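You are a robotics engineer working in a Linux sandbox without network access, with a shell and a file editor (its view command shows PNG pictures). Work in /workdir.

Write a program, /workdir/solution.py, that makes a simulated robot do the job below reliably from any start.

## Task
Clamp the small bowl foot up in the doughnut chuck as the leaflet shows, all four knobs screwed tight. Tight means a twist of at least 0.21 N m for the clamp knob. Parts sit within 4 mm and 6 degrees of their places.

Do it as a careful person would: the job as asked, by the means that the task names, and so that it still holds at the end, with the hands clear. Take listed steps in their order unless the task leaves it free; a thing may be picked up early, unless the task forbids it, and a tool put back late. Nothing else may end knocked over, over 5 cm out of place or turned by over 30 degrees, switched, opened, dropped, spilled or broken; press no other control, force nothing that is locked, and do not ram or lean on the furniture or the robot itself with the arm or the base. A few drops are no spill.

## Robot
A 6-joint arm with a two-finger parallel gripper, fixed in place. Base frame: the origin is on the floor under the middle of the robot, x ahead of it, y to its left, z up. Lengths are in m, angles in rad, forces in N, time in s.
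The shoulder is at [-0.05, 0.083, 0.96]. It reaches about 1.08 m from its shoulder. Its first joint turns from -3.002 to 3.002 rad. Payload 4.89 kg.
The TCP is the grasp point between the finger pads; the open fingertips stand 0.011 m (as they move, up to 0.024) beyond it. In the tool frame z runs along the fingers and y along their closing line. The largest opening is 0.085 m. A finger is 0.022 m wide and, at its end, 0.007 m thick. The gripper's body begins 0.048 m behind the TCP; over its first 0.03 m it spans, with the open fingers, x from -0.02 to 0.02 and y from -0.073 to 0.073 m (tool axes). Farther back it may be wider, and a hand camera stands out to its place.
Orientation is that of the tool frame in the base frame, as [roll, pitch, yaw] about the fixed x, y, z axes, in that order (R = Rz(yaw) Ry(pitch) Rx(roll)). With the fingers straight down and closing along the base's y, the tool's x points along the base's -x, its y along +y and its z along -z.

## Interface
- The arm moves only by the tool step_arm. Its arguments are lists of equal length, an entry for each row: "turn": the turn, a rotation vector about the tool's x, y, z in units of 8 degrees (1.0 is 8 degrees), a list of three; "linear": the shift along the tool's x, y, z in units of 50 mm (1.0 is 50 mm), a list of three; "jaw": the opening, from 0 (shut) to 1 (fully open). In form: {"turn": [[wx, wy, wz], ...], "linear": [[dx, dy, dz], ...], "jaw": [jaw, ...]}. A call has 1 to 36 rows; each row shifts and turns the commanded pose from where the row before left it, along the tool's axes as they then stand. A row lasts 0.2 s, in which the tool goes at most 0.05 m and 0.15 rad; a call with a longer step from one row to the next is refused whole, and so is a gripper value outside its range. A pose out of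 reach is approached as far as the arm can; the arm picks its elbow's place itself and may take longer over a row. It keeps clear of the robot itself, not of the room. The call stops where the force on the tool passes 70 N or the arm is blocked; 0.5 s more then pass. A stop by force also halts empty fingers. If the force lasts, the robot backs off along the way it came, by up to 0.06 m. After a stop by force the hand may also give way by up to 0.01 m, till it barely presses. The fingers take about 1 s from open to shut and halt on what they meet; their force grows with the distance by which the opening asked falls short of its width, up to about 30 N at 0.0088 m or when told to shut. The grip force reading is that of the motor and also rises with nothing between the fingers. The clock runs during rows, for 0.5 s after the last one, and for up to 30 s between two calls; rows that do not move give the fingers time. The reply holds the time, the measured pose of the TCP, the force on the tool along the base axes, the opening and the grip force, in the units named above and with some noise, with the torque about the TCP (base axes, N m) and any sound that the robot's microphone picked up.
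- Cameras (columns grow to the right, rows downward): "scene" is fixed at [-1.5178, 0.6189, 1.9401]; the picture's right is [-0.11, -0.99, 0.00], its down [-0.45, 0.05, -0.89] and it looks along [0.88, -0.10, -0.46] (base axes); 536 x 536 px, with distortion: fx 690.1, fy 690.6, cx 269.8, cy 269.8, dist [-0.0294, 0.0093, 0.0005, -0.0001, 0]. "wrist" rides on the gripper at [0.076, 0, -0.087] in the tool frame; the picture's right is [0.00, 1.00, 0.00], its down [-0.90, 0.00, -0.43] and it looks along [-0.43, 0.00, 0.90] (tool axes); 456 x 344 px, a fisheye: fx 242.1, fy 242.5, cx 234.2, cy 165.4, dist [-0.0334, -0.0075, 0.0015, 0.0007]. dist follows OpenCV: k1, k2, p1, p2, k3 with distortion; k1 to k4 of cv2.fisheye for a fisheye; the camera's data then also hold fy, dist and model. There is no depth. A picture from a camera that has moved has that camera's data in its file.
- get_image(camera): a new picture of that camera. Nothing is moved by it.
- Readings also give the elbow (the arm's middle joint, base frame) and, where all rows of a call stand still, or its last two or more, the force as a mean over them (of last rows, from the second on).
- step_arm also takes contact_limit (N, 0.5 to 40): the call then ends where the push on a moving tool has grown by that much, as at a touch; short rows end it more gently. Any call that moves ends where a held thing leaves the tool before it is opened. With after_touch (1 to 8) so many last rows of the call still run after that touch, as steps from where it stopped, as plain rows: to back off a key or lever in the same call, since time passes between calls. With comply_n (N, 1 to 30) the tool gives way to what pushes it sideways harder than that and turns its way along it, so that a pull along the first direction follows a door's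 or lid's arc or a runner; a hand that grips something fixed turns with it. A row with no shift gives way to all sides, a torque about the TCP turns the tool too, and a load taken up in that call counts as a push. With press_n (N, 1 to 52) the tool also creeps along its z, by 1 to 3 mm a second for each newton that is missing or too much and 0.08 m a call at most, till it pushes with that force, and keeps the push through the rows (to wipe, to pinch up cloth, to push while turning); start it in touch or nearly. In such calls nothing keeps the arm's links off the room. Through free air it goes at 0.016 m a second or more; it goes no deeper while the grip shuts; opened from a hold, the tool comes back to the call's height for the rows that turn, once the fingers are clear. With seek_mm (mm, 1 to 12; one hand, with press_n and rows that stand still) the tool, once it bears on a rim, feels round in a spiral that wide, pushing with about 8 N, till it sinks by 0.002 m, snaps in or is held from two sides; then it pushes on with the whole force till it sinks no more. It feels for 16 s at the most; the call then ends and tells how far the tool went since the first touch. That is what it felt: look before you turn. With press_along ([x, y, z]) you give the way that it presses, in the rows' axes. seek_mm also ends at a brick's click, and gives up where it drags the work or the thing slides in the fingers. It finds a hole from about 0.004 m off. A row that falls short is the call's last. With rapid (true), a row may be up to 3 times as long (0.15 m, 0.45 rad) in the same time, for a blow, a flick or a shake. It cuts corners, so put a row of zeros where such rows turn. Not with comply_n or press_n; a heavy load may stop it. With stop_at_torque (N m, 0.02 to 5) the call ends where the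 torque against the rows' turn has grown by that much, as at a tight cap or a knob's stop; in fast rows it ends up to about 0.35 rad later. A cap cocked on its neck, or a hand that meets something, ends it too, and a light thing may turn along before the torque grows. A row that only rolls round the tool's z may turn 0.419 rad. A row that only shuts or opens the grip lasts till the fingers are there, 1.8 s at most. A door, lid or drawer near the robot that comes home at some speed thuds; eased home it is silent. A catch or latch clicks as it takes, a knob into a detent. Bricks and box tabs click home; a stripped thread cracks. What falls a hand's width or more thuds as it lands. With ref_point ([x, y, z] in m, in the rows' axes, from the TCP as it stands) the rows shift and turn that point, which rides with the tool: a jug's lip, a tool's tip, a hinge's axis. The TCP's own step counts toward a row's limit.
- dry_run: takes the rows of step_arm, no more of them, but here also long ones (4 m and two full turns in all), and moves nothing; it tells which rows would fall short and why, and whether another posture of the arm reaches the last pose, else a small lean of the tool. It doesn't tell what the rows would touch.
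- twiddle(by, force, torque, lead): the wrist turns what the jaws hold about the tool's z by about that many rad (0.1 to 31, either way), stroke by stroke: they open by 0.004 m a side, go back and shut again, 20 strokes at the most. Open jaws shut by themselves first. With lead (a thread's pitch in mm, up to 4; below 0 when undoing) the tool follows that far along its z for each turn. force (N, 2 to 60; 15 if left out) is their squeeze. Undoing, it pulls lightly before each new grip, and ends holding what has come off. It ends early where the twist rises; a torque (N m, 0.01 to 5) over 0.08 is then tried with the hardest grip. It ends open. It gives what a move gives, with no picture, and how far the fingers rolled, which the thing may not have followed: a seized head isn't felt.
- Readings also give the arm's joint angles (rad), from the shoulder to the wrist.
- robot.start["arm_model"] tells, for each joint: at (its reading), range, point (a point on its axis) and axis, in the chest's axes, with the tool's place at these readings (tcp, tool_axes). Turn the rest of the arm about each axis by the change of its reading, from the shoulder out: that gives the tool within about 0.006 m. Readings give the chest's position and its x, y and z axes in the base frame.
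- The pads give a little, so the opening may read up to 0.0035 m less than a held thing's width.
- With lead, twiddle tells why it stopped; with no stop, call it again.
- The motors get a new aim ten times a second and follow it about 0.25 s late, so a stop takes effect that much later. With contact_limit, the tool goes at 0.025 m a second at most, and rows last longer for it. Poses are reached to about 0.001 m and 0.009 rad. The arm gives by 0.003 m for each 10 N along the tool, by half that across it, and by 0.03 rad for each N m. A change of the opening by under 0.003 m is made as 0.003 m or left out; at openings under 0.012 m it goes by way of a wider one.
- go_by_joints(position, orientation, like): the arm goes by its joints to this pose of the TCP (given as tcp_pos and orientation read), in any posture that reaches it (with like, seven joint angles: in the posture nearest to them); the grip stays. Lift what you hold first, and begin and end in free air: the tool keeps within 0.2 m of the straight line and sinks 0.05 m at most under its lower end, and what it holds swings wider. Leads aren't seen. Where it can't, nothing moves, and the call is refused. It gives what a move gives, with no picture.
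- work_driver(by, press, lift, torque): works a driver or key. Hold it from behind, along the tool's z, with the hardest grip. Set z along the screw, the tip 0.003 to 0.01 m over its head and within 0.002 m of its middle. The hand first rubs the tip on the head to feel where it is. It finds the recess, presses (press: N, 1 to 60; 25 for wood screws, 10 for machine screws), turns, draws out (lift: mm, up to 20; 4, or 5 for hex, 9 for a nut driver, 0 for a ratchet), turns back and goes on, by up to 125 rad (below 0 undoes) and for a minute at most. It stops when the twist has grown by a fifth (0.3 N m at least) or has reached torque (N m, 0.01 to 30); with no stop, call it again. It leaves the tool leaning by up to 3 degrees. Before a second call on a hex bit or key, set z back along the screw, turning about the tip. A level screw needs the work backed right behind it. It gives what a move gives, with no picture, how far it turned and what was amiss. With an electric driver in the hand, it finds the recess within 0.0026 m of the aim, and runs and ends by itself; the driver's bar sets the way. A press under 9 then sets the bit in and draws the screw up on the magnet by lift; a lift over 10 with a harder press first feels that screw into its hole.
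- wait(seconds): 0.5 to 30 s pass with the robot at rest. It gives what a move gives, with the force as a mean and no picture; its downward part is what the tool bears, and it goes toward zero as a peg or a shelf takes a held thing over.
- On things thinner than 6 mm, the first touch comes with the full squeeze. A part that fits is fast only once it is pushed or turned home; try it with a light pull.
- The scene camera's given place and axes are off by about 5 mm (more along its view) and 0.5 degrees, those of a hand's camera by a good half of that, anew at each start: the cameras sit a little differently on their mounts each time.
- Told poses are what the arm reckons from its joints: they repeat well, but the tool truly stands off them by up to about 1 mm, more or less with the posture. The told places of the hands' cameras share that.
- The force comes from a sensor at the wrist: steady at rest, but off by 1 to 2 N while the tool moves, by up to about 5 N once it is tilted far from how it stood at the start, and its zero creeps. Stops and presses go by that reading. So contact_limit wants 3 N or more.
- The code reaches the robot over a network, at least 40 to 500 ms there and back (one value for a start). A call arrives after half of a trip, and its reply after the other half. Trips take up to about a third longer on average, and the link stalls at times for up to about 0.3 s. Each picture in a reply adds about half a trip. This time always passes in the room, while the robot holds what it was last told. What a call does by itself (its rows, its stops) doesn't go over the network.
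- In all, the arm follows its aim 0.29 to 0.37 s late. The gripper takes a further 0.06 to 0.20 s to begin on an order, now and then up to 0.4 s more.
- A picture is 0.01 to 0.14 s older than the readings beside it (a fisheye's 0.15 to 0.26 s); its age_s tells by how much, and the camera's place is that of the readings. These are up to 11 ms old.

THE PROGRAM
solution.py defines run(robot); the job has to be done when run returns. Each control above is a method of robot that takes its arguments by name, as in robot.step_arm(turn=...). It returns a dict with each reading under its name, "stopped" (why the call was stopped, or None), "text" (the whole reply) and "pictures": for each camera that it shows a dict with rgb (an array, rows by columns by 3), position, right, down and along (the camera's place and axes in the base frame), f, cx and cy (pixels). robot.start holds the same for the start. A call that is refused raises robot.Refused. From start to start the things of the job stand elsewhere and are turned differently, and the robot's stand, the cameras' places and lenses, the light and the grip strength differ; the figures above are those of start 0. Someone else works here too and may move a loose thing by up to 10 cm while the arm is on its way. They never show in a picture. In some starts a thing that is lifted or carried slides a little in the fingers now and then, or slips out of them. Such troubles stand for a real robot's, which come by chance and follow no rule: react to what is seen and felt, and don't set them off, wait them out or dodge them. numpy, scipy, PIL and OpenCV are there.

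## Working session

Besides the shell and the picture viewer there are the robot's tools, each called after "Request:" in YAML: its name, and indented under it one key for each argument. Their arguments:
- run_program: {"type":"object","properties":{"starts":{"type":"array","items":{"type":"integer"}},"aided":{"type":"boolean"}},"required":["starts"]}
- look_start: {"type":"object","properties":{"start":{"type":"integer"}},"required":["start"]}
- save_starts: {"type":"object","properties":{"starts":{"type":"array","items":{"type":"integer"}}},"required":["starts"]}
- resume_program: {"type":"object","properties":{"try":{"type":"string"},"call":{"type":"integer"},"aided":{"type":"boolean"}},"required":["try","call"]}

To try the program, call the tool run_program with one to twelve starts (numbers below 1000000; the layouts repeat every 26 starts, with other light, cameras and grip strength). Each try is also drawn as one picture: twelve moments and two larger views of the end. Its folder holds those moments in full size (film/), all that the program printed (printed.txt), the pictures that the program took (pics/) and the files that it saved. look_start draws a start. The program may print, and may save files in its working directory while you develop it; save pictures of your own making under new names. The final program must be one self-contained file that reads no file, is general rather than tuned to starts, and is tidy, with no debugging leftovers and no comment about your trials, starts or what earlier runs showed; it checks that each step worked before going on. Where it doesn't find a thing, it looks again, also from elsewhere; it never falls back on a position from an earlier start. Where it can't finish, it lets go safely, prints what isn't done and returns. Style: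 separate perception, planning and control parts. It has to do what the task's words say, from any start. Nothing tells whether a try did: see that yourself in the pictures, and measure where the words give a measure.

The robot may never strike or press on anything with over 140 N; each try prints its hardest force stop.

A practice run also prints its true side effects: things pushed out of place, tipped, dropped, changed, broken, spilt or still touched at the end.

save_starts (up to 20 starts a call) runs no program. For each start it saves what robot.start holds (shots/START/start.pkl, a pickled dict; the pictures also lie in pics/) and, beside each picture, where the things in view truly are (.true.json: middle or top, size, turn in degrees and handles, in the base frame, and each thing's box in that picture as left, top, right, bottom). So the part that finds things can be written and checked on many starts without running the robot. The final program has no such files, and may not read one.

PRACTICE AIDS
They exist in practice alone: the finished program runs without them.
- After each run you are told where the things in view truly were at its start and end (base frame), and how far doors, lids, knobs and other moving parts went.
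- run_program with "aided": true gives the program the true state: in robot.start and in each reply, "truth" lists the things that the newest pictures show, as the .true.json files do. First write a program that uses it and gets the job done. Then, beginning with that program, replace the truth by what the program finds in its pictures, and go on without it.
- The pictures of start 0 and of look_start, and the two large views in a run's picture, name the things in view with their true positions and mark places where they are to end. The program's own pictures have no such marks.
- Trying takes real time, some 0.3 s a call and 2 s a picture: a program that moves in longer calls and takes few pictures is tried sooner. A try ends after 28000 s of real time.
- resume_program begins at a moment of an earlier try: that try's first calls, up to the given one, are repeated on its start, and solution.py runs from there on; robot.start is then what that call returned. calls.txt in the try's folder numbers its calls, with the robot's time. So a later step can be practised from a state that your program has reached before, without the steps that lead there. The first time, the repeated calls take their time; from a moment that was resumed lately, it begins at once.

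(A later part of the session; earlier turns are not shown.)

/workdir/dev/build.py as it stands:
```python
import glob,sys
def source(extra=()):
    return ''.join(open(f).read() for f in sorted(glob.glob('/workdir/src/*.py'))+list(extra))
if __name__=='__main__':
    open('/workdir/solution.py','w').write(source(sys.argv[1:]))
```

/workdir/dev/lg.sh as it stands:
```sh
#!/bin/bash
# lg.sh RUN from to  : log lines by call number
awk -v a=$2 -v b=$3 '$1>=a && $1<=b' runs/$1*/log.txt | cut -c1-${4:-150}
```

Request:
run_program:
  starts: [176,177,178,179,180,181,182,183,184,185,186,187]
  aided: true

```text
start 176: the program ran to its end; ended at 1491 s after 318 calls; force stops 0; side effects: none; picture: runs/036_start176/film.png
truly, at the start (base frame, m): centring block middle [0.318, -0.796, 0.76], turned -152.0 degrees; rim pad middle [0.769, -0.396, 0.744], turned 163.0 degrees; small tenoned bowl middle [0.221, -0.692, 0.77], turned 147.0 degrees; cork collar middle [0.68, -0.242, 0.744], turned -137.0 degrees; clamp ring middle [0.56, -0.522, 0.746], turned -135.0 degrees; stop sleeve middle [0.081, -0.903, 0.771], turned 174.0 degrees; stop sleeve middle [0.095, -0.845, 0.771], turned -85.0 degrees; stop sleeve middle [0.159, -0.786, 0.771], turned 129.0 degrees; stop sleeve middle [0.223, -0.878, 0.771], turned 171.0 degrees; clamp knob middle [0.281, -0.582, 0.749], turned 16.0 degrees; clamp knob middle [0.393, -0.496, 0.749], turned -16.0 degrees; clamp knob middle [0.399, -0.396, 0.749], turned -155.0 degrees; clamp knob middle [0.602, -0.362, 0.749], turned 156.0 degrees
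truly, at the end (base frame, m): rim pad middle [0.375, -0.655, 0.8], turned 162.0 degrees; small tenoned bowl middle [0.377, -0.657, 0.834], turned 146.0 degrees; cork collar middle [0.376, -0.656, 0.854], turned -166.0 degrees; clamp ring middle [0.376, -0.656, 0.864], turned -135.0 degrees; stop sleeve middle [0.455, -0.656, 0.827], turned 160.0 degrees; stop sleeve middle [0.376, -0.577, 0.827], turned 99.0 degrees; stop sleeve middle [0.297, -0.656, 0.827], turned -174.0 degrees; clamp knob middle [0.376, -0.735, 0.88], turned -70.0 degrees; clamp knob middle [0.297, -0.656, 0.88], turned -79.0 degrees; clamp knob middle [0.455, -0.656, 0.88], turned -179.0 degrees; clamp knob middle [0.376, -0.577, 0.88], turned 71.0 degrees; doughnut chuck leaflet middle [0.555, -0.764, 0.887], turned -135.0 degrees
[88] Trying again: the part left the fingers.
[318] Done: the bowl is clamped and all four knobs are tight.
calls 318 pics 65 cpu 45

start 177: the program ran to its end; ended at 1423 s after 301 calls; force stops 0; side effects: none; picture: runs/036_start177/film.png
truly, at the start (base frame, m): centring block middle [0.719, 0.256, 0.76], turned 54.0 degrees; rim pad middle [0.365, 0.782, 0.744], turned -99.0 degrees; small tenoned bowl middle [0.923, 0.234, 0.77], turned -143.0 degrees; cork collar middle [0.261, 0.644, 0.744], turned 63.0 degrees; clamp ring middle [0.575, 0.576, 0.746], turned -45.0 degrees; stop sleeve middle [0.879, 0.099, 0.771], turned 7.0 degrees; stop sleeve middle [0.83, 0.119, 0.771], turned 75.0 degrees; stop sleeve middle [0.814, 0.164, 0.771], turned -7.0 degrees; stop sleeve middle [0.801, 0.326, 0.771], turned -162.0 degrees; clamp knob middle [0.59, 0.328, 0.749], turned 52.0 degrees; clamp knob middle [0.382, 0.517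, 0.749], turned -6.0 degrees; clamp knob middle [0.527, 0.338, 0.749], turned -49.0 degrees; clamp knob middle [0.489, 0.449, 0.749], turned -95.0 degrees
truly, at the end (base frame, m): rim pad middle [0.691, 0.411, 0.8], turned -110.0 degrees; small tenoned bowl middle [0.692, 0.412, 0.834], turned -113.0 degrees; cork collar middle [0.691, 0.413, 0.854], turned 64.0 degrees; clamp ring middle [0.692, 0.411, 0.864], turned -45.0 degrees; stop sleeve middle [0.692, 0.491, 0.827], turned 126.0 degrees; stop sleeve middle [0.613, 0.411, 0.827], turned 105.0 degrees; stop sleeve middle [0.692, 0.332, 0.827], turned -7.0 degrees; clamp knob middle [0.613, 0.412, 0.88], turned 7.0 degrees; clamp knob middle [0.692, 0.333, 0.88], turned -84.0 degrees; clamp knob middle [0.771, 0.412, 0.88], turned -68.0 degrees; clamp knob middle [0.692, 0.491, 0.88], turned -171.0 degrees; doughnut chuck leaflet middle [0.799, 0.59, 0.887], turned -45.0 degrees
[51] Trying again: the part left the fingers.
[301] Done: the bowl is clamped and all four knobs are tight.
calls 301 pics 61 cpu 51

start 178: the program ran to its end; ended at 1428 s after 308 calls; force stops 0; side effects: none; picture: runs/036_start178/film.png
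truly, at the start (base frame, m): centring block middle [0.717, 0.245, 0.76], turned -42.0 degrees; rim pad middle [0.303, 0.739, 0.744], turned -101.0 degrees; small tenoned bowl middle [0.536, 0.219, 0.77], turned 68.0 degrees; cork collar middle [0.155, 0.612, 0.744], turned -43.0 degrees; clamp ring middle [0.451, 0.56, 0.746], turned -45.0 degrees; stop sleeve middle [0.707, 0.096, 0.771], turned -37.0 degrees; stop sleeve middle [0.878, 0.327, 0.771], turned -124.0 degrees; stop sleeve middle [0.802, 0.301, 0.771], turned 51.0 degrees; stop sleeve middle [0.673, 0.149, 0.771], turned 78.0 degrees; clamp knob middle [0.455, 0.352, 0.749], turned 0.0 degrees; clamp knob middle [0.415, 0.399, 0.749], turned 17.0 degrees; clamp knob middle [0.353, 0.473, 0.749], turned 133.0 degrees; clamp knob middle [0.239, 0.539, 0.749], turned -60.0 degrees; shaft guide middle [0.091, 0.751, 0.744], turned -45.0 degrees
truly, at the end (base frame, m): rim pad middle [0.587, 0.376, 0.8], turned -102.0 degrees; small tenoned bowl middle [0.587, 0.377, 0.834], turned 68.0 degrees; cork collar middle [0.586, 0.377, 0.854], turned -45.0 degrees; clamp ring middle [0.586, 0.377, 0.864], turned -45.0 degrees; stop sleeve middle [0.585, 0.298, 0.827], turned -37.0 degrees; stop sleeve middle [0.507, 0.376, 0.827], turned -154.0 degrees; stop sleeve middle [0.585, 0.456, 0.827], turned 108.0 degrees; clamp knob middle [0.506, 0.376, 0.88], turned -65.0 degrees; clamp knob middle [0.585, 0.297, 0.88], turned -26.0 degrees; clamp knob middle [0.585, 0.455, 0.88], turned 98.0 degrees; clamp knob middle [0.664, 0.376, 0.88], turned -103.0 degrees; doughnut chuck leaflet middle [0.685, 0.569, 0.887], turned -45.0 degrees
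[163] Trying again: the hand touched something on its way.
[308] Done: the bowl is clamped and all four knobs are tight.
calls 308 pics 64 cpu 48

start 179: the program ran to its end; ended at 1599 s after 354 calls; force stops 0; side effects: none; picture: runs/036_start179/film.png
truly, at the start (base frame, m): centring block middle [0.802, 0.313, 0.76], turned -152.0 degrees; rim pad middle [0.434, 0.789, 0.744], turned 47.0 degrees; small tenoned bowl middle [0.662, 0.196, 0.77], turned 58.0 degrees; cork collar middle [0.215, 0.652, 0.744], turned -141.0 degrees; clamp ring middle [0.477, 0.549, 0.746], turned -43.0 degrees; stop sleeve middle [0.884, 0.122, 0.771], turned -165.0 degrees; stop sleeve middle [0.739, 0.129, 0.771], turned 26.0 degrees; stop sleeve middle [0.769, 0.024, 0.771], turned 43.0 degrees; stop sleeve middle [0.814, 0.186, 0.771], turned -162.0 degrees; clamp knob middle [0.427, 0.381, 0.749], turned -27.0 degrees; clamp knob middle [0.292, 0.606, 0.749], turned 59.0 degrees; clamp knob middle [0.556, 0.279, 0.749], turned 85.0 degrees; clamp knob middle [0.326, 0.673, 0.749], turned 95.0 degrees
truly, at the end (base frame, m): rim pad middle [0.656, 0.376, 0.8], turned 47.0 degrees; small tenoned bowl middle [0.657, 0.376, 0.834], turned 58.0 degrees; cork collar middle [0.657, 0.376, 0.854], turned -127.0 degrees; clamp ring middle [0.656, 0.377, 0.864], turned -45.0 degrees; stop sleeve middle [0.656, 0.455, 0.827], turned -75.0 degrees; stop sleeve middle [0.578, 0.377, 0.827], turned 73.0 degrees; stop sleeve middle [0.657, 0.298, 0.827], turned -132.0 degrees; clamp knob middle [0.735, 0.376, 0.88], turned -108.0 degrees; clamp knob middle [0.656, 0.297, 0.88], turned -23.0 degrees; clamp knob middle [0.577, 0.376, 0.88],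 turned 51.0 degrees; clamp knob middle [0.656, 0.455, 0.88], turned 13.0 degrees; doughnut chuck leaflet middle [0.736, 0.586, 0.887], turned -45.0 degrees
[71] Trying again: the fingers shut to 0 mm instead of 32 mm.
[354] Done: the bowl is clamped and all four knobs are tight.
calls 354 pics 83 cpu 68

start 180: the program ran to its end; ended at 1557 s after 355 calls; force stops 0; side effects: none; picture: runs/036_start180/film.png
truly, at the start (base frame, m): centring block middle [0.763, 0.356, 0.76], turned -111.0 degrees; rim pad middle [0.373, 0.755, 0.744], turned -70.0 degrees; small tenoned bowl middle [0.67, 0.212, 0.77], turned -156.0 degrees; cork collar middle [0.2, 0.69, 0.744], turned -8.0 degrees; clamp ring middle [0.514, 0.546, 0.746], turned 52.0 degrees; stop sleeve middle [0.768, 0.115, 0.771], turned -82.0 degrees; stop sleeve middle [0.563, 0.278, 0.771], turned -122.0 degrees; stop sleeve middle [0.817, 0.135, 0.771], turned -78.0 degrees; stop sleeve middle [0.917, 0.223, 0.771], turned 177.0 degrees; clamp knob middle [0.481, 0.384, 0.749], turned -133.0 degrees; clamp knob middle [0.267, 0.518, 0.749], turned 55.0 degrees; clamp knob middle [0.32, 0.603, 0.749], turned 112.0 degrees; clamp knob middle [0.375, 0.458, 0.749], turned 103.0 degrees
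truly, at the end (base frame, m): rim pad middle [0.621, 0.412, 0.8], turned -69.0 degrees; small tenoned bowl middle [0.621, 0.411, 0.834], turned -156.0 degrees; cork collar middle [0.62, 0.412, 0.854], turned -9.0 degrees; clamp ring middle [0.621, 0.411, 0.864], turned 45.0 degrees; stop sleeve middle [0.542, 0.411, 0.827], turned -68.0 degrees; stop sleeve middle [0.62, 0.332, 0.827], turned -35.0 degrees; stop sleeve middle [0.621, 0.491, 0.827], turned 116.0 degrees; clamp knob middle [0.542, 0.412, 0.88], turned -103.0 degrees; clamp knob middle [0.7, 0.412, 0.88], turned 11.0 degrees; clamp knob middle [0.621, 0.333, 0.88], turned 70.0 degrees; clamp knob middle [0.621, 0.491, 0.88], turned 56.0 degrees; doughnut chuck leaflet middle [0.739, 0.59, 0.887], turned -45.0 degrees
[118] Trying again: the fingers shut to 0 mm instead of 23 mm.
[355] Done: the bowl is clamped and all four knobs are tight.
calls 355 pics 77 cpu 58

start 181: the program ran to its end; ended at 1367 s after 293 calls; force stops 0; side effects: none; picture: runs/036_start181/film.png
truly, at the start (base frame, m): centring block middle [1.012, 0.389, 0.76], turned -125.0 degrees; rim pad middle [0.564, 0.813, 0.744], turned -117.0 degrees; small tenoned bowl middle [0.765, 0.292, 0.77], turned -64.0 degrees; cork collar middle [0.378, 0.747, 0.744], turned 140.0 degrees; clamp ring middle [0.626, 0.569, 0.746], turned -50.0 degrees; stop sleeve middle [0.886, 0.123, 0.771], turned 18.0 degrees; stop sleeve middle [0.895, 0.208, 0.771], turned -110.0 degrees; stop sleeve middle [0.63, 0.325, 0.771], turned -36.0 degrees; stop sleeve middle [0.903, 0.263, 0.771], turned 26.0 degrees; clamp knob middle [0.506, 0.692, 0.749], turned -62.0 degrees; clamp knob middle [0.521, 0.485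, 0.749], turned -33.0 degrees; clamp knob middle [0.572, 0.42, 0.749], turned -8.0 degrees; clamp knob middle [0.43, 0.628, 0.749], turned -75.0 degrees
truly, at the end (base frame, m): rim pad middle [0.727, 0.448, 0.8], turned -71.0 degrees; small tenoned bowl middle [0.727, 0.447, 0.834], turned -64.0 degrees; cork collar middle [0.727, 0.447, 0.854], turned 138.0 degrees; clamp ring middle [0.727, 0.447, 0.864], turned -45.0 degrees; stop sleeve middle [0.727, 0.526, 0.827], turned 138.0 degrees; stop sleeve middle [0.727, 0.368, 0.827], turned -80.0 degrees; stop sleeve middle [0.648, 0.447, 0.827], turned 11.0 degrees; clamp knob middle [0.806, 0.447, 0.88], turned -99.0 degrees; clamp knob middle [0.727, 0.368, 0.88], turned -62.0 degrees; clamp knob middle [0.648, 0.447, 0.88], turned -85.0 degrees; clamp knob middle [0.727, 0.526, 0.88], turned -105.0 degrees; doughnut chuck leaflet middle [0.835, 0.625, 0.887], turned -45.0 degrees
[293] Done: the bowl is clamped and all four knobs are tight.
calls 293 pics 59 cpu 43

start 182: the program ran to its end; ended at 1533 s after 320 calls; force stops 0; side effects: none; picture: runs/036_start182/film.png
truly, at the start (base frame, m): centring block middle [0.856, 0.337, 0.76], turned -49.0 degrees; rim pad middle [0.454, 0.782, 0.744], turned 20.0 degrees; small tenoned bowl middle [0.728, 0.266, 0.77], turned -58.0 degrees; cork collar middle [0.357, 0.61, 0.744], turned -126.0 degrees; clamp ring middle [0.569, 0.571, 0.746], turned 41.0 degrees; stop sleeve middle [0.919, 0.242, 0.771], turned -139.0 degrees; stop sleeve middle [0.757, 0.149, 0.771], turned -5.0 degrees; stop sleeve middle [1.031, 0.311, 0.771], turned -166.0 degrees; stop sleeve middle [0.839, 0.164, 0.771], turned -42.0 degrees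; clamp knob middle [0.603, 0.301, 0.749], turned -152.0 degrees; clamp knob middle [0.578, 0.387, 0.749], turned 165.0 degrees; clamp knob middle [0.461, 0.482, 0.749], turned 101.0 degrees; clamp knob middle [0.397, 0.513, 0.749], turned -158.0 degrees
truly, at the end (base frame, m): rim pad middle [0.692, 0.411, 0.8], turned 20.0 degrees; small tenoned bowl middle [0.692, 0.412, 0.834], turned -73.0 degrees; cork collar middle [0.691, 0.413, 0.854], turned -126.0 degrees; clamp ring middle [0.691, 0.412, 0.864], turned 45.0 degrees; stop sleeve middle [0.612, 0.412, 0.827], turned -109.0 degrees; stop sleeve middle [0.692, 0.491, 0.827], turned 119.0 degrees; stop sleeve middle [0.691, 0.333, 0.827], turned -27.0 degrees; clamp knob middle [0.613, 0.412, 0.88], turned 136.0 degrees; clamp knob middle [0.692, 0.333, 0.88], turned 94.0 degrees; clamp knob middle [0.771, 0.412, 0.88], turned 27.0 degrees; clamp knob middle [0.692, 0.491, 0.88], turned 141.0 degrees; doughnut chuck leaflet middle [0.799, 0.59, 0.887], turned -45.0 degrees
[320] Done: the bowl is clamped and all four knobs are tight.
calls 320 pics 66 cpu 49

start 183: the program ran to its end; ended at 1499 s after 313 calls; force stops 0; side effects: none; picture: runs/036_start183/film.png
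truly, at the start (base frame, m): centring block middle [0.818, 0.347, 0.76], turned -128.0 degrees; rim pad middle [0.422, 0.898, 0.744], turned -160.0 degrees; small tenoned bowl middle [0.7, 0.285, 0.77], turned -45.0 degrees; cork collar middle [0.314, 0.729, 0.744], turned -176.0 degrees; clamp ring middle [0.522, 0.631, 0.746], turned -45.0 degrees; stop sleeve middle [0.889, 0.303, 0.771], turned -138.0 degrees; stop sleeve middle [0.709, 0.157, 0.771], turned 24.0 degrees; stop sleeve middle [0.851, 0.234, 0.771], turned -8.0 degrees; stop sleeve middle [0.886, 0.19, 0.771], turned -111.0 degrees; clamp knob middle [0.472, 0.427, 0.749], turned 152.0 degrees; clamp knob middle [0.573, 0.333, 0.749], turned -151.0 degrees; clamp knob middle [0.338, 0.542, 0.749], turned 37.0 degrees; clamp knob middle [0.248, 0.846, 0.749], turned 13.0 degrees
truly, at the end (base frame, m): rim pad middle [0.657, 0.447, 0.8], turned -160.0 degrees; small tenoned bowl middle [0.657, 0.446, 0.834], turned -45.0 degrees; cork collar middle [0.656, 0.447, 0.854], turned -177.0 degrees; clamp ring middle [0.657, 0.448, 0.864], turned -45.0 degrees; stop sleeve middle [0.577, 0.447, 0.827], turned -108.0 degrees; stop sleeve middle [0.656, 0.526, 0.827], turned -35.0 degrees; stop sleeve middle [0.656, 0.369, 0.827], turned -36.0 degrees; clamp knob middle [0.735, 0.447, 0.88], turned 72.0 degrees; clamp knob middle [0.656, 0.526, 0.88], turned 169.0 degrees; clamp knob middle [0.577, 0.447, 0.88], turned -42.0 degrees; clamp knob middle [0.656, 0.368, 0.88], turned -23.0 degrees; doughnut chuck leaflet middle [0.764, 0.625, 0.887], turned -45.0 degrees
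[313] Done: the bowl is clamped and all four knobs are tight.
calls 313 pics 62 cpu 43

start 184: the program ran to its end; ended at 1358 s after 289 calls; force stops 0; side effects: none; picture: runs/036_start184/film.png
truly, at the start (base frame, m): centring block middle [0.692, 0.331, 0.76], turned -42.0 degrees; rim pad middle [0.252, 0.806, 0.744], turned -51.0 degrees; small tenoned bowl middle [0.545, 0.266, 0.77], turned 160.0 degrees; cork collar middle [0.12, 0.702, 0.744], turned 25.0 degrees; clamp ring middle [0.42, 0.5, 0.746], turned -133.0 degrees; stop sleeve middle [0.66, 0.12, 0.771], turned 128.0 degrees; stop sleeve middle [0.657, 0.21, 0.771], turned 172.0 degrees; stop sleeve middle [0.76, 0.282, 0.771], turned 163.0 degrees; stop sleeve middle [0.62, 0.182, 0.771], turned -173.0 degrees; clamp knob middle [0.247, 0.612, 0.749], turned -161.0 degrees; clamp knob middle [0.395, 0.326, 0.749], turned -104.0 degrees; clamp knob middle [0.315, 0.642, 0.749], turned 86.0 degrees; clamp knob middle [0.337, 0.386, 0.749], turned 123.0 degrees
truly, at the end (base frame, m): rim pad middle [0.549, 0.412, 0.8], turned -50.0 degrees; small tenoned bowl middle [0.551, 0.411, 0.834], turned 160.0 degrees; cork collar middle [0.551, 0.411, 0.854], turned 25.0 degrees; clamp ring middle [0.551, 0.412, 0.864], turned -135.0 degrees; stop sleeve middle [0.551, 0.491, 0.827], turned -158.0 degrees; stop sleeve middle [0.55, 0.332, 0.827], turned -167.0 degrees; stop sleeve middle [0.471, 0.411, 0.827], turned 157.0 degrees; clamp knob middle [0.55, 0.491, 0.88], turned 113.0 degrees; clamp knob middle [0.629, 0.412, 0.88], turned 167.0 degrees; clamp knob middle [0.471, 0.412, 0.88], turned -3.0 degrees; clamp knob middle [0.55, 0.333, 0.88], turned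 37.0 degrees; doughnut chuck leaflet middle [0.678, 0.564, 0.887], turned -45.0 degrees
[289] Done: the bowl is clamped and all four knobs are tight.
calls 289 pics 57 cpu 35

start 185: the program ran to its end; ended at 1716 s after 384 calls; force stops 0; side effects: none; picture: runs/036_start185/film.png
truly, at the start (base frame, m): centring block middle [0.727, 0.332, 0.76], turned -48.0 degrees; rim pad middle [0.343, 0.801, 0.744], turned -88.0 degrees; small tenoned bowl middle [0.659, 0.195, 0.77], turned -44.0 degrees; cork collar middle [0.131, 0.639, 0.744], turned 146.0 degrees; clamp ring middle [0.424, 0.554, 0.746], turned -56.0 degrees; stop sleeve middle [0.847, 0.236, 0.771], turned -14.0 degrees; stop sleeve middle [0.741, 0.092, 0.771], turned -82.0 degrees; stop sleeve middle [0.601, 0.294, 0.771], turned -96.0 degrees; stop sleeve middle [0.647, 0.466, 0.771], turned -58.0 degrees; clamp knob middle [0.507, 0.261, 0.749], turned 65.0 degrees; clamp knob middle [0.28, 0.616, 0.749], turned 132.0 degrees; clamp knob middle [0.165, 0.778, 0.749], turned 175.0 degrees; clamp knob middle [0.24, 0.665, 0.749], turned -48.0 degrees
truly, at the end (base frame, m): rim pad middle [0.55, 0.411, 0.8], turned -37.0 degrees; small tenoned bowl middle [0.551, 0.412, 0.834], turned -44.0 degrees; cork collar middle [0.551, 0.412, 0.854], turned -83.0 degrees; clamp ring middle [0.549, 0.413, 0.864], turned -135.0 degrees; stop sleeve middle [0.471, 0.411, 0.827], turned 17.0 degrees; stop sleeve middle [0.55, 0.332, 0.827], turned -125.0 degrees; stop sleeve middle [0.55, 0.49, 0.827], turned -28.0 degrees; clamp knob middle [0.55, 0.333, 0.88], turned 48.0 degrees; clamp knob middle [0.629, 0.412, 0.88], turned 101.0 degrees; clamp knob middle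 [0.55, 0.491, 0.88], turned 89.0 degrees; clamp knob middle [0.471, 0.412, 0.88], turned -108.0 degrees; doughnut chuck leaflet middle [0.658, 0.59, 0.887], turned -45.0 degrees
[61] Trying again: the part left the fingers.
[80] Trying again: the part left the fingers.
[137] Trying again: the part left the fingers.
[235] Trying again: the part left the fingers.
[384] Done: the bowl is clamped and all four knobs are tight.
calls 384 pics 89 cpu 80

start 186: the program ran to its end; ended at 1541 s after 349 calls; force stops 0; side effects: none; picture: runs/036_start186/film.png
truly, at the start (base frame, m): centring block middle [0.875, 0.386, 0.76], turned -39.0 degrees; rim pad middle [0.425, 0.838, 0.744], turned 129.0 degrees; small tenoned bowl middle [0.776, 0.289, 0.77], turned -62.0 degrees; cork collar middle [0.308, 0.685, 0.744], turned -157.0 degrees; clamp ring middle [0.584, 0.636, 0.746], turned -46.0 degrees; stop sleeve middle [1.002, 0.398, 0.771], turned -24.0 degrees; stop sleeve middle [0.663, 0.267, 0.771], turned 54.0 degrees; stop sleeve middle [0.629, 0.497, 0.771], turned -5.0 degrees; stop sleeve middle [0.904, 0.254, 0.771], turned -135.0 degrees; clamp knob middle [0.536, 0.501, 0.749], turned -134.0 degrees; clamp knob middle [0.605, 0.414, 0.749], turned 26.0 degrees; clamp knob middle [0.429, 0.606, 0.749], turned -19.0 degrees; clamp knob middle [0.478, 0.72, 0.749], turned 125.0 degrees; mill spring middle [0.168, 0.843, 0.748], turned -45.0 degrees; shaft guide middle [0.232, 0.822, 0.744], turned -45.0 degrees; ring burr middle [0.136, 0.896, 0.749], turned -45.0 degrees
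truly, at the end (base frame, m): rim pad middle [0.726, 0.447, 0.8], turned 130.0 degrees; small tenoned bowl middle [0.727, 0.447, 0.834], turned -62.0 degrees; cork collar middle [0.727, 0.448, 0.854], turned -158.0 degrees; clamp ring middle [0.726, 0.447, 0.864], turned -45.0 degrees; stop sleeve middle [0.727, 0.368, 0.827], turned 84.0 degrees; stop sleeve middle [0.648, 0.447, 0.827], turned 55.0 degrees; stop sleeve middle [0.727, 0.526, 0.827], turned -105.0 degrees; clamp knob middle [0.727, 0.526, 0.88], turned -163.0 degrees; clamp knob middle [0.648, 0.447, 0.88], turned -43.0 degrees; clamp knob middle [0.806, 0.447, 0.88], turned -105.0 degrees; clamp knob middle [0.727, 0.368, 0.88], turned 82.0 degrees; doughnut chuck leaflet middle [0.835, 0.625, 0.887], turned -45.0 degrees
[148] Trying again: the part left the fingers.
[167] Trying again: the part left the fingers.
[349] Done: the bowl is clamped and all four knobs are tight.
calls 349 pics 71 cpu 62

start 187: the program ran to its end; ended at 1493 s after 324 calls; force stops 0; side effects: none; picture: runs/036_start187/film.png
truly, at the start (base frame, m): centring block middle [0.881, 0.229, 0.76], turned 118.0 degrees; rim pad middle [0.44, 0.748, 0.744], turned -158.0 degrees; small tenoned bowl middle [0.713, 0.163, 0.77], turned -152.0 degrees; cork collar middle [0.286, 0.634, 0.744], turned -152.0 degrees; clamp ring middle [0.533, 0.534, 0.746], turned -44.0 degrees; stop sleeve middle [0.8, 0.066, 0.771], turned -168.0 degrees; stop sleeve middle [0.844, 0.315, 0.771], turned -35.0 degrees; stop sleeve middle [1.056, 0.304, 0.771], turned -158.0 degrees; stop sleeve middle [0.829, 0.019, 0.771], turned -86.0 degrees; clamp knob middle [0.354, 0.545, 0.749], turned 151.0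 degrees; clamp knob middle [0.547, 0.354, 0.749], turned 47.0 degrees; clamp knob middle [0.429, 0.395, 0.749], turned 167.0 degrees; clamp knob middle [0.395, 0.486, 0.749], turned -27.0 degrees
truly, at the end (base frame, m): rim pad middle [0.691, 0.341, 0.8], turned -157.0 degrees; small tenoned bowl middle [0.691, 0.341, 0.834], turned -152.0 degrees; cork collar middle [0.692, 0.341, 0.854], turned -152.0 degrees; clamp ring middle [0.691, 0.341, 0.864], turned -45.0 degrees; stop sleeve middle [0.613, 0.34, 0.827], turned 146.0 degrees; stop sleeve middle [0.691, 0.419, 0.827], turned -5.0 degrees; stop sleeve middle [0.691, 0.262, 0.827], turned 33.0 degrees; clamp knob middle [0.771, 0.341, 0.88], turned 98.0 degrees; clamp knob middle [0.692, 0.262, 0.88], turned 31.0 degrees; clamp knob middle [0.692, 0.42, 0.88], turned 85.0 degrees; clamp knob middle [0.613, 0.341, 0.88], turned -107.0 degrees; doughnut chuck leaflet middle [0.801, 0.522, 0.887], turned -46.0 degrees
[63] Trying again: the fingers shut to 0 mm instead of 19 mm.
[324] Done: the bowl is clamped and all four knobs are tight.
calls 324 pics 67 cpu 55
```

```bash
cd /workdir && dev/lg.sh 036_start178 148 182 | cut -c1-220
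```

```text
148  370.0    step 3  [0.6725 0.1484 0.7941] gap 0.0189 F [ 0.1 -0.1  1. ]    
149  371.9    step 6 {'contact_limit': 15} [0.6721 0.1484 0.8129] gap 0.0189 F [-0.1 -0.3 -0.7]    
150  373.7    step 5  [0.6725 0.1482 0.8629] gap 0.0189 F [-0.1 -0.4 -0.8]    
151  373.7 LOOK 33 check_load
151  373.7 HELD stop sleeve moved [-0.   0.1 -0.3] hits 22 share 0.69 tilt 0.0 yaw 0.0 fit-true [-0.6 -0.6  0.1] tilt 0 yaw 78.0
152  378.5    step 19  [0.5855 0.4549 0.9768] gap 0.0189 F [-0.2 -1.  -0.1]    
153  378.5 LOOK 34 check_load
153  378.5 HELD stop sleeve moved [-0.  -0.1 -0.4] hits 14 share 0.42 tilt 0.3 yaw 30.2 fit-true [-0.5  0.1  0.4] tilt 0 yaw 108.0
154  380.1    step 3  [0.5855 0.4549 0.9767] gap 0.0189 F [-0.2 -1.  -0.2]    
155  387.5    step 33 {'contact_limit': 4} [0.5847 0.4551 0.8499] gap 0.0189 F [0.3 0.1 1. ] in row 33: the force on the tool changed by as much as wa
155  387.5 LOWER True 0.1 mm
156  389.2    step 3  [0.5847 0.4551 0.8499] gap 0.0317 F [0.2 0.  0.6]    
157  396.4    step 32 {'contact_limit': 10} [0.5853 0.4549 0.9784] gap 0.0317 F [ 0.  -0.6 -0.1]    
157  396.4 TAKE clamp ring [0.035 0.226 0.006] tilt 0 lean 0 yaw 0 seats True cost -0.0067
158  401.2    step 17  [0.4061 0.6052 0.8339] gap 0.0317 F [-0.1 -0.3  0.3]    
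159  403.1    step 3  [0.4061 0.6051 0.8339] gap 0.0720 F [-0.1 -0.5  0.3]    
160  403.1 LOOK 35 take
160  403.1 ADJ [ 0.1 -0.5  0. ] fit-true [-0.3  0.4  0. ] tilt 0 yaw -45.0
161  405.2    step 3  [0.4063 0.6041 0.834 ] gap 0.0720 F [ 0.1 -0.4  0.2]    
162  409.7    step 18 {'contact_limit': 6} [0.4064 0.6044 0.7673] gap 0.0720 F [-0.3  0.   1.6] in row 18: the force on the tool changed by as much as
163  412.0    step 8  [0.4064 0.6043 0.8326] gap 0.0720 F [-0.4 -0.2 -0.4]    
163  412.0 PRINT Trying again: the hand touched something on its way.
164  415.0    step 11  [0.433  0.5487 0.9933] gap 0.0720 F [ 0.1 -0.3  0.1]    
165  416.7    step 3  [0.433  0.5486 0.9933] gap 0.0851 F [ 0.  -0.3  0.2]    
166  416.7 LOOK 36 search
167  424.8    step 32  [0.5573 0.4969 0.9628] gap 0.0851 F [ 0.1 -0.4  0.3]    
168  424.8 LOOK 37 search
169  429.5    step 19  [0.4748 0.4298 0.9631] gap 0.0851 F [0.  0.  0.3]    
170  429.5 LOOK 38 search
171  437.5    step 35  [0.4655 0.5891 0.9636] gap 0.0851 F [-0.3 -0.5 -0.1]    
172  437.5 LOOK 39 search
172  437.5 LEAD clamp ring [0.018 0.17  0.01 ] 4
172  437.5 TRACES hits 614 share 0.93 tilt 0.0 yaw 0.0 fit-true [0.4 0.  0. ] tilt 0 yaw -45.0 [0.022 0.161 0.006] fill 0.89
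172  437.5 TAKE clamp ring [0.022 0.161 0.006] tilt 0 lean 0 yaw 0 seats True cost -0.0065
173  453.0    step 33  [0.442  0.5504 0.8327] gap 0.0851 F [-0.2 -0.1  0.2]    
174  454.5    step 3  [0.442  0.5504 0.8327] gap 0.0720 F [-0.3 -0.3  0.2]    
175  454.5 LOOK 40 take
175  454.5 ADJ [-0.1 -0.1  0. ] fit-true [ 0.3 -0.1  0. ] tilt 0 yaw -45.0
176  456.6    step 3  [0.4429 0.5503 0.8328] gap 0.0720 F [-0.4  0.1  0.2]    
177  461.0    step 18 {'contact_limit': 6} [0.4432 0.5503 0.7631] gap 0.0720 F [-0.2  0.2  0.5]    
178  462.7    step 3  [0.4433 0.5502 0.7634] gap 0.0595 F [-0.3  0.5  1.5]    
179  464.6    step 6 {'contact_limit': 15} [0.4427 0.5505 0.7827] gap 0.0595 F [ 0.  -0.2 -2. ]    
180  467.3    step 10 {'contact_limit': 15} [0.4192 0.5828 0.7828] gap 0.0595 F [ 0.3 -1.  -1.8]    
181  469.1    step 5  [0.4189 0.5828 0.8325] gap 0.0595 F [-0.2 -0.3 -1.8]    
182  469.1 LOOK 41 check_load
182  469.1 HELD clamp ring moved [ 0.2  0.3 -0.3] hits 97 share 0.67 tilt 0.2 yaw 0.0 fit-true [-0.5  0.8  0.4] tilt 0 yaw -45.0
```

View /workdir/runs/036_start178/film.png

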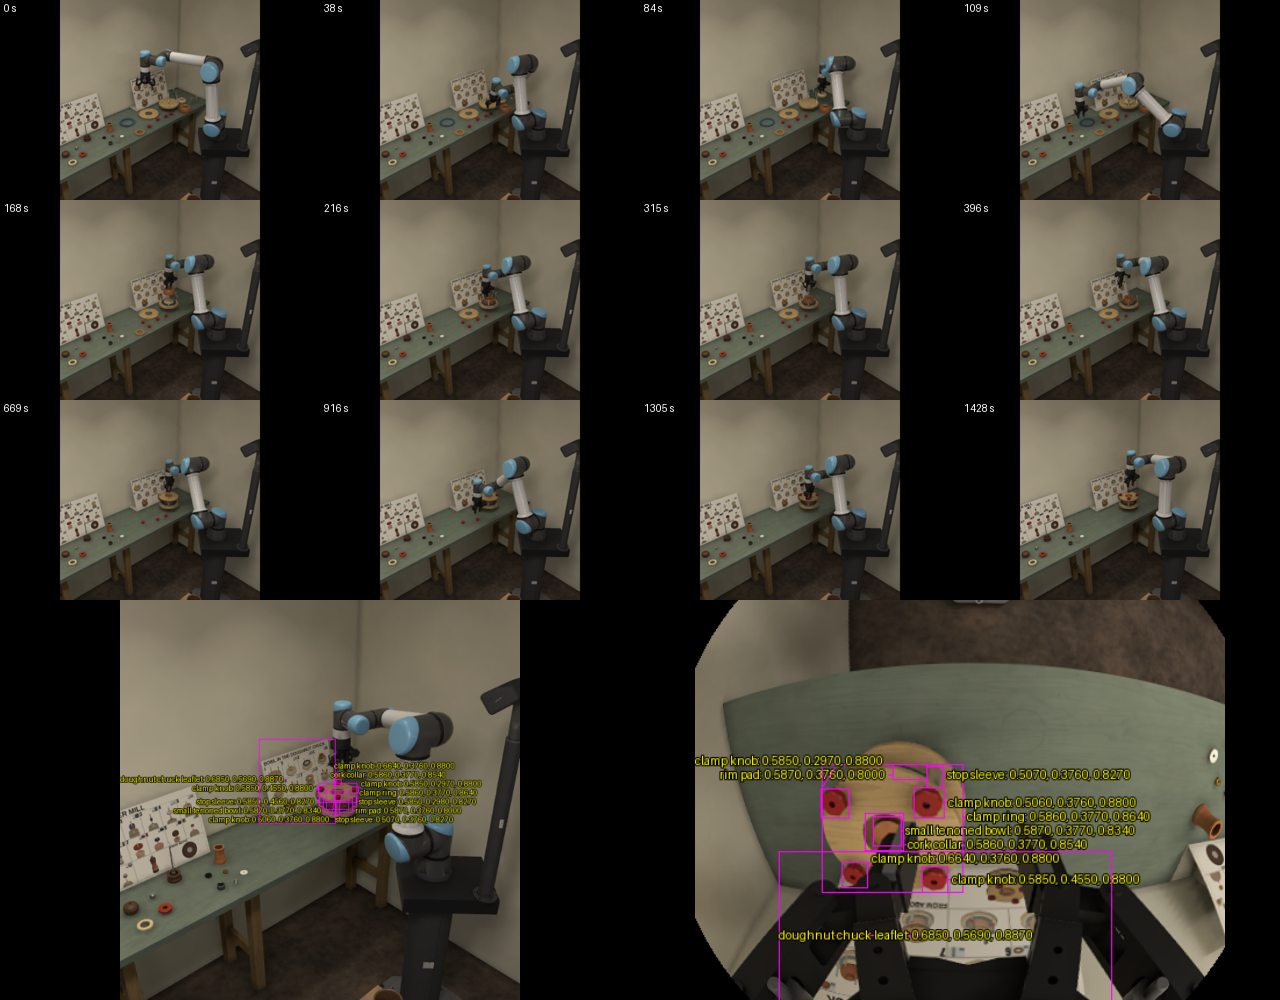

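```bash
cd /workdir && python3 dev/build.py && cp solution.py dev/final_candidate_1.py && md5sum solution.py && grep -c "pickle\|truth" solution.py; tail -12 solution.py
```

```text
b6509b4d482d38793b53a7629004092c  solution.py
0
        return ", ".join(kind.name for kind in kinds) or "the last check of the knobs"


def run(robot):
    job = Job(robot)
    try:
        job.do()
        print("Done: the bowl is clamped and all four knobs are tight.")
    except TROUBLES as trouble:
        print(f"Stopped: {trouble}. Not done: {job.left_to_do()}.")
        with suppress(*TROUBLES):
            job.give_up()
```

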